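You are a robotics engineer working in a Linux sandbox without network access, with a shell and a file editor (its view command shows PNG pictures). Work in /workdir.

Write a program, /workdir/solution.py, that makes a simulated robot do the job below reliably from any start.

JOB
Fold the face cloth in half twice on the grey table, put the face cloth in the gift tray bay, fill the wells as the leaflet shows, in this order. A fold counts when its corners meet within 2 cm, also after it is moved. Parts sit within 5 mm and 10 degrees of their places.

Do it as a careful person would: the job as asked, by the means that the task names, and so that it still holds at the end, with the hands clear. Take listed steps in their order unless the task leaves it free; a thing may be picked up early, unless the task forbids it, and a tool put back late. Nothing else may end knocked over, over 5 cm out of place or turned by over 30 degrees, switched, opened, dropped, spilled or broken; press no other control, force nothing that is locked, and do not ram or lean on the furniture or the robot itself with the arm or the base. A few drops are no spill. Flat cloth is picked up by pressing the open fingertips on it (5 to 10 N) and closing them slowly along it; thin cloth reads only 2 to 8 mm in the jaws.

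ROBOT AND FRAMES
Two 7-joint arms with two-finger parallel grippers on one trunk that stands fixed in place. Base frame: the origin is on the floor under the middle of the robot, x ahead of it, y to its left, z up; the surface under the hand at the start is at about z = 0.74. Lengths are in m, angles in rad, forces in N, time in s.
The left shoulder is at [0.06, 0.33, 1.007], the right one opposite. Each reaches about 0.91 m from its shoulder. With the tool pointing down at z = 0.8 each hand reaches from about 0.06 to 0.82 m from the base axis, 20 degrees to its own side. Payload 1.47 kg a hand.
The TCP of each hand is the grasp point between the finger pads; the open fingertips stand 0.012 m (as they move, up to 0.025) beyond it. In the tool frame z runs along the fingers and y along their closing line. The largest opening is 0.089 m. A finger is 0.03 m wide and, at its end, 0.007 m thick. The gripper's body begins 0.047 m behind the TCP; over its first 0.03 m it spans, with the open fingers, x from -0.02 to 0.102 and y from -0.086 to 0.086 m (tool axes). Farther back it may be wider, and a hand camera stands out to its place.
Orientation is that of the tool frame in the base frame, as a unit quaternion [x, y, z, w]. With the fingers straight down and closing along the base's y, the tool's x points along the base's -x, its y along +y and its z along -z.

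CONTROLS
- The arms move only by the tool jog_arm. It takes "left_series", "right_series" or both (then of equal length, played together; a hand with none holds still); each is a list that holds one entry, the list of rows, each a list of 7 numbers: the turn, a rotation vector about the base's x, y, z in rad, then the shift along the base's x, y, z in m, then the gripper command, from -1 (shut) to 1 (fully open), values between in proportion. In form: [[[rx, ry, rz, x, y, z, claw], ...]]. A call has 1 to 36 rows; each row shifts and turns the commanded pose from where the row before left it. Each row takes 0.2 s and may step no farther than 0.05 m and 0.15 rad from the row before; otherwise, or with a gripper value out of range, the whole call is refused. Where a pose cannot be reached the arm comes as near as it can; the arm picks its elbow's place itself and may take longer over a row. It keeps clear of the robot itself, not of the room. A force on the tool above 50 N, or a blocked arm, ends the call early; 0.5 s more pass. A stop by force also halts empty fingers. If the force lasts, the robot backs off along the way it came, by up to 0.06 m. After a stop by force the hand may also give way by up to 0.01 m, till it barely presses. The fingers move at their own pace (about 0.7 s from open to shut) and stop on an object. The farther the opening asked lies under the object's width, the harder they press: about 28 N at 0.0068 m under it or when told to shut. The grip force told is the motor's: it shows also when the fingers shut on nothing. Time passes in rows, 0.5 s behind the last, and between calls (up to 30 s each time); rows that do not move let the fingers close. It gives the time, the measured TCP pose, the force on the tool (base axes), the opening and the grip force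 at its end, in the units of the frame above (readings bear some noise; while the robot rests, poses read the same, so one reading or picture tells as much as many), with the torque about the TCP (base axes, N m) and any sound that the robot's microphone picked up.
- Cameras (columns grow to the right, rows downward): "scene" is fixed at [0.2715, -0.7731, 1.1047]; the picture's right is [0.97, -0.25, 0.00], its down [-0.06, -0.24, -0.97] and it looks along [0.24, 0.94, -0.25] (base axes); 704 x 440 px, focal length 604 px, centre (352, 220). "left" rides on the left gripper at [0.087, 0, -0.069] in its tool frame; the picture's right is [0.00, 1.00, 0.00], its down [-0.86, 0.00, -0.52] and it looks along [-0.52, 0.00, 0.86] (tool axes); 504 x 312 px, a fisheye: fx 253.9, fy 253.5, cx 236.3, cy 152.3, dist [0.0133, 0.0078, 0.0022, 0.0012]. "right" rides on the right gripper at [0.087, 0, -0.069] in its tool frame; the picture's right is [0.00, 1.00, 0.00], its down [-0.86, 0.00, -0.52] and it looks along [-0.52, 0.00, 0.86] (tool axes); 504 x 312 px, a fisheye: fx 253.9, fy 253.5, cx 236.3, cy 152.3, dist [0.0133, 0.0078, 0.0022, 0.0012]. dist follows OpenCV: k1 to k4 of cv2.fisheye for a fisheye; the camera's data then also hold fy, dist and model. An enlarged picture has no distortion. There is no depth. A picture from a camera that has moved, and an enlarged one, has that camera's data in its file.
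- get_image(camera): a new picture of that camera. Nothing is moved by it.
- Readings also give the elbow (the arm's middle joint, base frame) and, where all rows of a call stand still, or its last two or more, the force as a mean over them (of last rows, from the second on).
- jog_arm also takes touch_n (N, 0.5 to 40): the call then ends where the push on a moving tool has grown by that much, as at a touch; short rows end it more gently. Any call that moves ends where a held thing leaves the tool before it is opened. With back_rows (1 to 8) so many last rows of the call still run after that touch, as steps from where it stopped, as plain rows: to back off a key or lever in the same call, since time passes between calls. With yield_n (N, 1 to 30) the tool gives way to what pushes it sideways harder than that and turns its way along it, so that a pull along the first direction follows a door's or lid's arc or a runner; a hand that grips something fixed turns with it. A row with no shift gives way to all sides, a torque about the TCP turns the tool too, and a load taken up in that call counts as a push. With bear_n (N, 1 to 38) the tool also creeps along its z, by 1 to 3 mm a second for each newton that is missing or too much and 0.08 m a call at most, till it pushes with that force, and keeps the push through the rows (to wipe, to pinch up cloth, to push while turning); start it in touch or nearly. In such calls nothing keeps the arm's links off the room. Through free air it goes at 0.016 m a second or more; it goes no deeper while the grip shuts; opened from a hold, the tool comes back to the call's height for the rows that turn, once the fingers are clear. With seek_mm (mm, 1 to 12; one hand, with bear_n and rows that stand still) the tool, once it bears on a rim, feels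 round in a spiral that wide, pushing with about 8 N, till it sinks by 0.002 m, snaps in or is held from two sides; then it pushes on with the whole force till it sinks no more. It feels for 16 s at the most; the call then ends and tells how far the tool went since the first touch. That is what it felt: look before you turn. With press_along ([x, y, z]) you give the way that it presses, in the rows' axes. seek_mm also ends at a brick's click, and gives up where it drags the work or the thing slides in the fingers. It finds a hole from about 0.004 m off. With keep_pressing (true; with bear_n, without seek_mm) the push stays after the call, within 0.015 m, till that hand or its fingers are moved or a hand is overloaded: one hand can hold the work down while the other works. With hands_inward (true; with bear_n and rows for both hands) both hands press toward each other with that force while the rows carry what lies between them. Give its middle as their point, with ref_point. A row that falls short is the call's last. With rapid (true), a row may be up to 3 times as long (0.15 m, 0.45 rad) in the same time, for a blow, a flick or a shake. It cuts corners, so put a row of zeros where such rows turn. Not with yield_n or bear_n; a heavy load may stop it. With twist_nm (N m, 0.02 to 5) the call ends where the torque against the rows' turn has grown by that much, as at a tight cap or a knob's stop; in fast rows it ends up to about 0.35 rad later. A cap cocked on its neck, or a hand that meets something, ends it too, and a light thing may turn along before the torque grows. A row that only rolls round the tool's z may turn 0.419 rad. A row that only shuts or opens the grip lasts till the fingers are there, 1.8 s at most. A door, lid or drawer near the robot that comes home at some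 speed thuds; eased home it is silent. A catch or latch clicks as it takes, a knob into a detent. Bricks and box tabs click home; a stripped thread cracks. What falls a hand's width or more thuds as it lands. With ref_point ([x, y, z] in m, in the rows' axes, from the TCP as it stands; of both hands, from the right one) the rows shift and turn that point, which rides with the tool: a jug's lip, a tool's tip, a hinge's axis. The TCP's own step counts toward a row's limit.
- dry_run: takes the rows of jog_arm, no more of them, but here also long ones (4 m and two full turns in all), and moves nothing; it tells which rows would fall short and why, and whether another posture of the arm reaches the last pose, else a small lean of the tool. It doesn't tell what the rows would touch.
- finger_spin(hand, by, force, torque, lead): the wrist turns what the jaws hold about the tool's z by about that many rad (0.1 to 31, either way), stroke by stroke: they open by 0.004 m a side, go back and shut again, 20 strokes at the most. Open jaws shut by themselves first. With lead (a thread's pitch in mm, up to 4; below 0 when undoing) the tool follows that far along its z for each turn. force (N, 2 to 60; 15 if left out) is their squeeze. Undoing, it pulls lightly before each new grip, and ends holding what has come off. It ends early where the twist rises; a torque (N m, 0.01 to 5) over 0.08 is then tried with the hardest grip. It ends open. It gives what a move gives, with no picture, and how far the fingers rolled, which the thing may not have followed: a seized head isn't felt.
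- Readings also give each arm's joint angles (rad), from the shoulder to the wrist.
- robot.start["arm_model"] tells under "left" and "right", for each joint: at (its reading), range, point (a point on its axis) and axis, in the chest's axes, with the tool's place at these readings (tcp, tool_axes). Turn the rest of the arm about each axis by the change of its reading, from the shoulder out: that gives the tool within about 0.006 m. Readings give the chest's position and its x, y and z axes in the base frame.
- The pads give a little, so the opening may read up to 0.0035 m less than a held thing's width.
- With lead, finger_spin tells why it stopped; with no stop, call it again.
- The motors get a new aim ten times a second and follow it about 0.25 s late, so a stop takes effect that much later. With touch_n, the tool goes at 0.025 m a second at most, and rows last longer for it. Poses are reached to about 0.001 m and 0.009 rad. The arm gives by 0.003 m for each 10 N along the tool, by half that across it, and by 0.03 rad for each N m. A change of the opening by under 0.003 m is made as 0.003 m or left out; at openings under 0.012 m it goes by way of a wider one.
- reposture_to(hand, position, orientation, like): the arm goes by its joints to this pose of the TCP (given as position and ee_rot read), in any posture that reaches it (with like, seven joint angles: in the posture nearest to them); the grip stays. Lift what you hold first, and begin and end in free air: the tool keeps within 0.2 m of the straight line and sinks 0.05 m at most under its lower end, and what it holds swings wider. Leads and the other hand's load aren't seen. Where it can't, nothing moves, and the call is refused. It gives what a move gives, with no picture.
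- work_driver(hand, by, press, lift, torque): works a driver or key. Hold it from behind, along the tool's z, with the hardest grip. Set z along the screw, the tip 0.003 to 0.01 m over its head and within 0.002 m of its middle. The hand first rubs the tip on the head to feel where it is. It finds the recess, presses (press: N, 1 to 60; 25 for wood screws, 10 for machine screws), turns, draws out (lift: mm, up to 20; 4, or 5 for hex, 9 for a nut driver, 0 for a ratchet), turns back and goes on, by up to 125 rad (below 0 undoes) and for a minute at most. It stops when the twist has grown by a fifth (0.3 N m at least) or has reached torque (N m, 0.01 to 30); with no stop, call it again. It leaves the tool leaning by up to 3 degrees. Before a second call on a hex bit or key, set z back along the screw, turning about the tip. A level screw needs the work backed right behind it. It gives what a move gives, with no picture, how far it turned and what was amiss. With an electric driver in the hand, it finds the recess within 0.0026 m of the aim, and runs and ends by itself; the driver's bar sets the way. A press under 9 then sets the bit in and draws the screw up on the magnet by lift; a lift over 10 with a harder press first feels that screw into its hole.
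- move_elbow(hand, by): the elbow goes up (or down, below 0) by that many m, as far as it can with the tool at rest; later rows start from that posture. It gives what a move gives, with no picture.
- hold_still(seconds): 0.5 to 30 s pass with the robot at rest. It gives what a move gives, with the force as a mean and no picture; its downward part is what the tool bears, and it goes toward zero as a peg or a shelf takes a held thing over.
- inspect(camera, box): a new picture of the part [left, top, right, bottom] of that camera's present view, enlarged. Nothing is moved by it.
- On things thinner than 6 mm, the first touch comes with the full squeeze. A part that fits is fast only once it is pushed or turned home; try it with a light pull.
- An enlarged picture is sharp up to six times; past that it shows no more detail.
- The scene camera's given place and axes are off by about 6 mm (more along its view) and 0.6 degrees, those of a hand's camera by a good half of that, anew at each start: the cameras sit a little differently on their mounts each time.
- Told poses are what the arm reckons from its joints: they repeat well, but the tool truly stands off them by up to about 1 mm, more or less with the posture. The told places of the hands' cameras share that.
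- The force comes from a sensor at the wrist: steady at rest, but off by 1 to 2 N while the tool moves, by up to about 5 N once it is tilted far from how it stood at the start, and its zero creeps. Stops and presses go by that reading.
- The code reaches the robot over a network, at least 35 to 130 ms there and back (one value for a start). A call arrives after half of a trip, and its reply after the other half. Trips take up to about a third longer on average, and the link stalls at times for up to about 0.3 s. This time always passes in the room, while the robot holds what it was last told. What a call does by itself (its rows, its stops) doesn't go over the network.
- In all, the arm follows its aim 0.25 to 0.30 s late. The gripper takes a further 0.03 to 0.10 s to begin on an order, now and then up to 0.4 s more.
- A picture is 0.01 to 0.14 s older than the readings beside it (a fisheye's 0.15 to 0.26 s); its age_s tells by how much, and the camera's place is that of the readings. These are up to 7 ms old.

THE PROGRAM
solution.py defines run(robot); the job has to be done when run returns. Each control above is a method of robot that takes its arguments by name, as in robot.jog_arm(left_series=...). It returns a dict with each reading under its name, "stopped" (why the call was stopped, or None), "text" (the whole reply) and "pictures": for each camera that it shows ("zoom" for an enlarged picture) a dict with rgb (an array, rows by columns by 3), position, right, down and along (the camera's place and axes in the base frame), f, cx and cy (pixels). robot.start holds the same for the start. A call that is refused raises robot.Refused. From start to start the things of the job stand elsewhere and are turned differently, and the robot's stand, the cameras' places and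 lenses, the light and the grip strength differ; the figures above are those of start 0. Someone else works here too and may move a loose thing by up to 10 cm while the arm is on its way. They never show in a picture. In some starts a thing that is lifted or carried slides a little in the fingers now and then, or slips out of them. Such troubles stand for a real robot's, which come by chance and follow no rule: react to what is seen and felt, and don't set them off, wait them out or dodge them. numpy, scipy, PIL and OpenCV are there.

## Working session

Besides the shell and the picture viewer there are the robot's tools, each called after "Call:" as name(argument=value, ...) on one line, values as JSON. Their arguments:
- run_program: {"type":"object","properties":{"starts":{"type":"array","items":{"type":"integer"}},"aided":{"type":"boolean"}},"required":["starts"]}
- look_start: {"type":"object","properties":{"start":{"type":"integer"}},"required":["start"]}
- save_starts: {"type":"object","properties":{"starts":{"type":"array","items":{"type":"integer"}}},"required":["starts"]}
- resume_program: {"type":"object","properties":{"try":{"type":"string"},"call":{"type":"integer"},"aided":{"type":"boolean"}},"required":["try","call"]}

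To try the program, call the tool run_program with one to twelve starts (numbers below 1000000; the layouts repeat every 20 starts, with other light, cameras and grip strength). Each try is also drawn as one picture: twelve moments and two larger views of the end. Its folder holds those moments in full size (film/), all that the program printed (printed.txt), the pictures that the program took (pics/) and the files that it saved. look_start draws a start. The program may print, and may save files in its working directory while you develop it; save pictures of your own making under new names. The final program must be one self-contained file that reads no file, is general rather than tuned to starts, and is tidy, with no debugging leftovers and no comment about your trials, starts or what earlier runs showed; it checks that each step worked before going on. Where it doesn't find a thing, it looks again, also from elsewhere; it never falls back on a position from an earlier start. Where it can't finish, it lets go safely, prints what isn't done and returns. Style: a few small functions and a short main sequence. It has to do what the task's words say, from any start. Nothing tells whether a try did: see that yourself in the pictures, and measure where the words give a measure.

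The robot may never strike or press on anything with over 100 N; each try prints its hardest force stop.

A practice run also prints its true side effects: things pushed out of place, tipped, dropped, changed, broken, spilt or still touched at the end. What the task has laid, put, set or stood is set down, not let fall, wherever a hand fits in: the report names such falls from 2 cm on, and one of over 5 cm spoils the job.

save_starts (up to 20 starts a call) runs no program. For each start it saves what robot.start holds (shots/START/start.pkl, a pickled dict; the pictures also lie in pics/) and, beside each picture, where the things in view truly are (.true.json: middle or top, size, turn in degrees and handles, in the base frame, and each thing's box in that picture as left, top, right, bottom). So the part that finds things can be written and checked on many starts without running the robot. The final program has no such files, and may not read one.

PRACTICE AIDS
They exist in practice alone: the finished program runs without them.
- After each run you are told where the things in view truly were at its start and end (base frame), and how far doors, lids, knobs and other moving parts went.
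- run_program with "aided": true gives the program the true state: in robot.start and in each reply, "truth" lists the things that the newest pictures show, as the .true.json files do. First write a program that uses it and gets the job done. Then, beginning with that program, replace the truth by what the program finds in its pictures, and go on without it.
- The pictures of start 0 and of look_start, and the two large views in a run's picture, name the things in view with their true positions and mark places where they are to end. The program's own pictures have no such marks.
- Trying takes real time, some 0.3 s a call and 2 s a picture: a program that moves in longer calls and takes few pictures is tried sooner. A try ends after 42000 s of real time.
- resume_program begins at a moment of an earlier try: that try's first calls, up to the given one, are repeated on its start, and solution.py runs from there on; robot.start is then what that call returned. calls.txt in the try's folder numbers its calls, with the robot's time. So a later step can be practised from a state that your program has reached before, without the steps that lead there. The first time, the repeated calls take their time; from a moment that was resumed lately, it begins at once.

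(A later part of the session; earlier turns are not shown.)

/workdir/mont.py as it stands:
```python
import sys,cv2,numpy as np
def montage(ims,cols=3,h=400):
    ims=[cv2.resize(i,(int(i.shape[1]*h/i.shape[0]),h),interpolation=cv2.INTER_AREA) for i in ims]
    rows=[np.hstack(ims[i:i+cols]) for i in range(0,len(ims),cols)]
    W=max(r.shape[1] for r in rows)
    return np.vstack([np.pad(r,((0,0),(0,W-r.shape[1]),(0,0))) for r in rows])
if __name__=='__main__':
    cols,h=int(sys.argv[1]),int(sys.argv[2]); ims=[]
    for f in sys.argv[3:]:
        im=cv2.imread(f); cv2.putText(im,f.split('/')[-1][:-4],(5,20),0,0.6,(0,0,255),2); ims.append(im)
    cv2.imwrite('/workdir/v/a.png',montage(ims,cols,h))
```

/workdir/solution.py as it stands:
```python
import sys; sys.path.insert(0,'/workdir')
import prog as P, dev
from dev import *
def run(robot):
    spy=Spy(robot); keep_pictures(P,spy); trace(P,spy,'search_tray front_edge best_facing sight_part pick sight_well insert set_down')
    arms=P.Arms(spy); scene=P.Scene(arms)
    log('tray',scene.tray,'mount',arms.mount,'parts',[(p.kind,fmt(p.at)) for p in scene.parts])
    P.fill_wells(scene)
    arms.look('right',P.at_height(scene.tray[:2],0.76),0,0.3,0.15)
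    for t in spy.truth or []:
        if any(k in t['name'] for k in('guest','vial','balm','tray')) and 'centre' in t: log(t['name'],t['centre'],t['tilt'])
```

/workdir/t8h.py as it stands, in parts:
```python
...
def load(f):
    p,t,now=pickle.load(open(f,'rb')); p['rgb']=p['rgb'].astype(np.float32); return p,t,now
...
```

View /workdir/v/a.png

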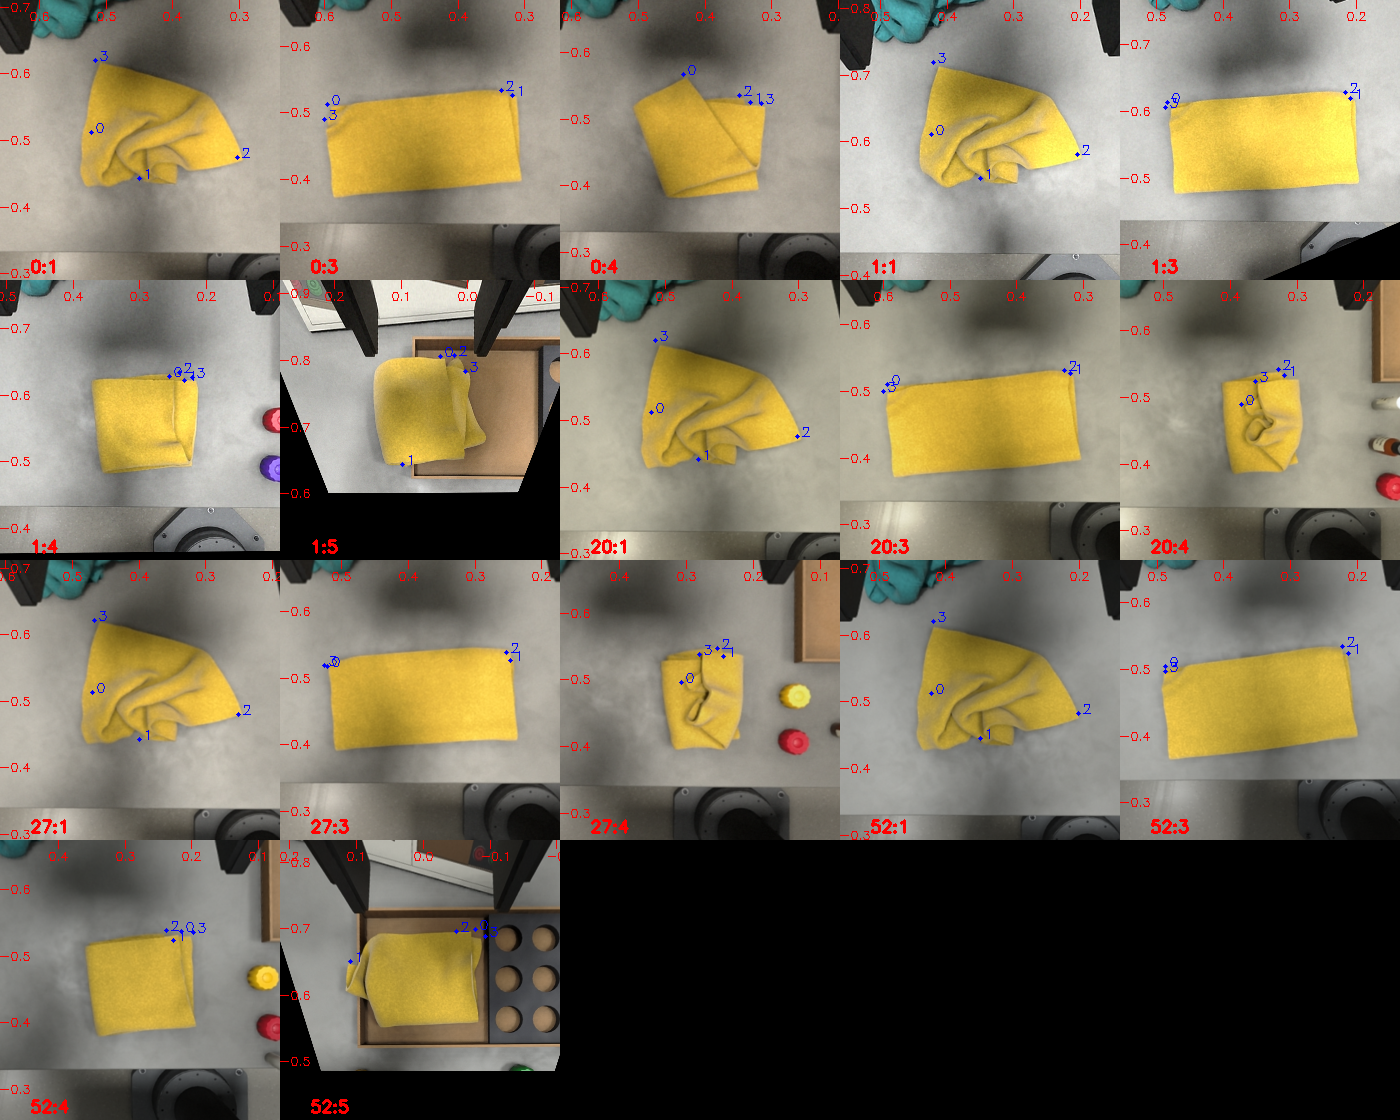

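```bash
cd /workdir && cat runs/012_start52/solution.py; for r in 009 010 011 012; do echo == $r; cat runs/${r}_start52/log.txt | cut -c1-200; done; grep -E "^(3|4|aim|variant)" runs/008_start{1,52}/log.txt | cut -c1-200
```

```text
import sys,os,time
sys.path.insert(0,'/workdir')
from lib import *
def run(robot):
    b=Bot(Timed(robot)); O=np.array([0.709,0.211]); C=O+[-0.2,0.12]
    v=run_no()%4; log('variant',v)
    c=np.array([[0.504, 0.489, 0.743], [0.524, 0.213, 0.743], [0.534, 0.222, 0.745], [0.496, 0.487, 0.748]])[:,:2]
    l=(c[0]+c[3])/2; r=(c[1]+c[2])/2; e=unit(l-r); n=np.array([e[1],-e[0]])
    p=(l+r)/2-n*0.06; R=tool(ang(e)-90)
    if v==0: grab(b,'left',p,R,0.05,z0=0.757)
    if v==1: press_pinch(b,'left',p,R,0.05,7,0.757)
    if v==2: press_pinch(b,'left',p,R,0.06,12,0.757,6)
    if v==3: grab(b,'left',p,R,0.06,f=10,z0=0.757)
    r=b.path('left',[(tcp_for(p,0.80,R),),(tcp_for(p,0.90,R),)],step=0.03); log(short(r))
    snap(b,'scene','hang',None)
    q=p+e*0.10
    b.path('left',[(tcp_for(p-e*0.08,0.875,R),),(tcp_for(p-e*0.02,0.84,R),),(tcp_for(q-e*0.03,0.775,R),),(tcp_for(q,0.755,R),)],step=0.03)
    snap(b,'left','laid')
    b.path('left',[(None,None,claw(0.05),1),(tcp_for(q,0.84,R),)])
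    t=top_view(b,C,'4')
== 009
variant 1
  touch t=49.6 p=[0.4559, 0.3466, 0.7706] F=[0.4, 0.2, 2.7] w=0.05 gf=0.1 stop
  bear t=50.8 p=[0.4559, 0.3466, 0.7695] F=[-0.3, 0.2, 6.1] w=0.05 gf=0.2 stop=None
  shut t=54.1 p=[0.456, 0.3462, 0.7718] F=[0.3, 0.8, 6.8] w=0.0096 gf=27.6 stop=None
t=55.9 p=[0.453, 0.3466, 0.9232] F=[-0.1, -0.1, -0.4] w=0.0092 gf=27.3 stop=None
hang t 55.9 [[0.516, 0.364, 0.771], [0.511, 0.354, 0.77], [0.534, 0.343, 0.799], [0.508, 0.374, 0.775]] 0.09 0.916
laid t 58.9 [[0.522, 0.339, 0.746], [0.518, 0.326, 0.746], [0.532, 0.348, 0.751], [0.517, 0.352, 0.743]] 0.26 0.78
4 t 63.2 [[0.522, 0.32, 0.745], [0.519, 0.307, 0.746], [0.533, 0.328, 0.75], [0.518, 0.332, 0.743]] 0.28 0.77
== 010
variant 2
  touch t=49.5 p=[0.4561, 0.3468, 0.7684] F=[0.3, 0.7, 2.5] w=0.0604 gf=0.3 st
  bear t=50.7 p=[0.4562, 0.3464, 0.7661] F=[-2.5, -0.3, 11.7] w=0.0616 gf=2.9 stop=None
  shut t=53.1 p=[0.4583, 0.3474, 0.7707] F=[0.2, 0.8, 11.9] w=0.0096 gf=27.6 stop=None
t=54.9 p=[0.451, 0.3455, 0.9204] F=[0.1, 0.4, -0.2] w=0.0092 gf=26.7 stop=None
hang t 54.9 [[0.504, 0.353, 0.776], [0.496, 0.347, 0.768], [0.515, 0.328, 0.788], [0.501, 0.362, 0.781]] 0.1 0.923
laid t 58.0 [[0.505, 0.341, 0.743], [0.498, 0.322, 0.743], [0.514, 0.338, 0.745], [0.509, 0.373, 0.743]] 0.25 0.785
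4 t 61.5 [[0.508, 0.323, 0.743], [0.501, 0.304, 0.743], [0.516, 0.32, 0.745], [0.511, 0.355, 0.743]] 0.29 0.77
== 011
variant 3
  touch t=49.7 p=[0.4559, 0.3467, 0.7685] F=[0.3, 0.3, 2.7] w=0.0604 gf=0.0 st
  shut t=52.7 p=[0.4573, 0.347, 0.771] F=[1.1, 0.6, 9.9] w=0.014 gf=26.2 stop=None
t=54.5 p=[0.4517, 0.3467, 0.9209] F=[0.5, 0.4, -0.5] w=0.0132 gf=24.7 stop=None
hang t 54.5 [[0.509, 0.355, 0.778], [0.501, 0.347, 0.768], [0.52, 0.332, 0.788], [0.506, 0.363, 0.781]] 0.09 0.923
laid t 57.5 [[0.51, 0.34, 0.743], [0.503, 0.321, 0.743], [0.515, 0.335, 0.746], [0.512, 0.363, 0.743]] 0.25 0.784
4 t 61.0 [[0.511, 0.323, 0.743], [0.504, 0.303, 0.743], [0.516, 0.317, 0.746], [0.513, 0.345, 0.743]] 0.28 0.772
== 012
variant 0
  touch t=49.7 p=[0.4563, 0.3469, 0.7702] F=[-0.5, 0.5, 3.2] w=0.05 gf=0.0 sto
  shut t=52.7 p=[0.4572, 0.3463, 0.7716] F=[0.8, 0.3, 7.1] w=0.0096 gf=27.0 stop=None
t=54.5 p=[0.4524, 0.347, 0.9218] F=[0.4, 0.7, -0.5] w=0.0092 gf=25.7 stop=None
hang t 54.5 [[0.513, 0.365, 0.769], [0.508, 0.359, 0.769], [0.533, 0.343, 0.798], [0.502, 0.375, 0.773]] 0.09 0.915
laid t 57.5 [[0.518, 0.338, 0.746], [0.514, 0.325, 0.747], [0.529, 0.346, 0.75], [0.51, 0.348, 0.743]] 0.26 0.78
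4 t 61.3 [[0.517, 0.318, 0.746], [0.513, 0.305, 0.746], [0.528, 0.326, 0.749], [0.51, 0.328, 0.743]] 0.28 0.77
runs/008_start1/log.txt:variant 0.085 0 0.085
runs/008_start1/log.txt:aim [0.58506794 0.46957682] [0.60206524 0.2235633 ]
runs/008_start1/log.txt:3 t 45.3 [[0.614, 0.485, 0.743], [0.62, 0.209, 0.743], [0.629, 0.216, 0.743], [0.605, 0.485, 0.75]] 0.51 0.76
runs/008_start1/log.txt:aim [0.55894786 0.23893704]
runs/008_start1/log.txt:4 t 58.0 [[0.625, 0.258, 0.764], [0.623, 0.233, 0.743], [0.635, 0.241, 0.743], [0.625, 0.224, 0.754]] 0.28 0.788
runs/008_start52/log.txt:variant 0.1 0 0.1
runs/008_start52/log.txt:aim [0.4762368  0.47299381] [0.49695664 0.22435564]
runs/008_start52/log.txt:3 t 45.7 [[0.504, 0.489, 0.743], [0.524, 0.213, 0.743], [0.534, 0.222, 0.745], [0.496, 0.487, 0.748]] 0.51 0.76
runs/008_start52/log.txt:aim [0.46216672 0.24050679]
runs/008_start52/log.txt:4 t 59.4 [[0.535, 0.22, 0.761], [0.524, 0.227, 0.743], [0.539, 0.238, 0.743], [0.535, 0.198, 0.745]] 0.29 0.776
```

```bash
cd /workdir && cat snaps.py; python3 - <<'E'
import pickle,cv2,numpy as np
from mont import montage
ims=[]
for f in ['008_start52/snap_hang','008_start52/snap_midl','008_start52/snap_midr','008_start52/snap_end','008_start52/snap_f2','008_start52/snap_f2e','012_start52/snap_hang','012_start52/snap_laid','008_start52/snap_carry']:
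    p,t=pickle.load(open(f'runs/{f}.pkl','rb')); im=p['rgb'][:,:,::-1].copy()
    if im.shape[1]==704: im=im[60:330,100:532]
    cv2.putText(im,f[4:],(5,20),0,.5,(0,0,255),1); ims.append(im)
cv2.imwrite('v/a.png',montage(ims,3,300))
E
```

```text
import sys,pickle
from viz import *
from mont import montage
cols=int(sys.argv[1]); h=int(sys.argv[2]); ims=[]
for f in sys.argv[3:]:
    p,t=pickle.load(open(f,'rb')); im=np.ascontiguousarray(p['rgb'][:,:,::-1])
    if t:
        for k,uv in enumerate(project(p,t['own_corners'])):
            if np.all(np.abs(uv)<2000):
                uv=tuple(int(x) for x in uv); cv2.circle(im,uv,2,(255,0,0),-1); cv2.putText(im,str(k),(uv[0]+4,uv[1]),0,0.55,(255,0,0),1)
    cv2.putText(im,f.split('start')[1].replace('/snap_',':').replace('/top_',':')[:-4],(5,im.shape[0]-8),0,0.7,(0,0,255),2); ims.append(im)
cv2.imwrite('v/a.png',montage(ims,cols,h))
```

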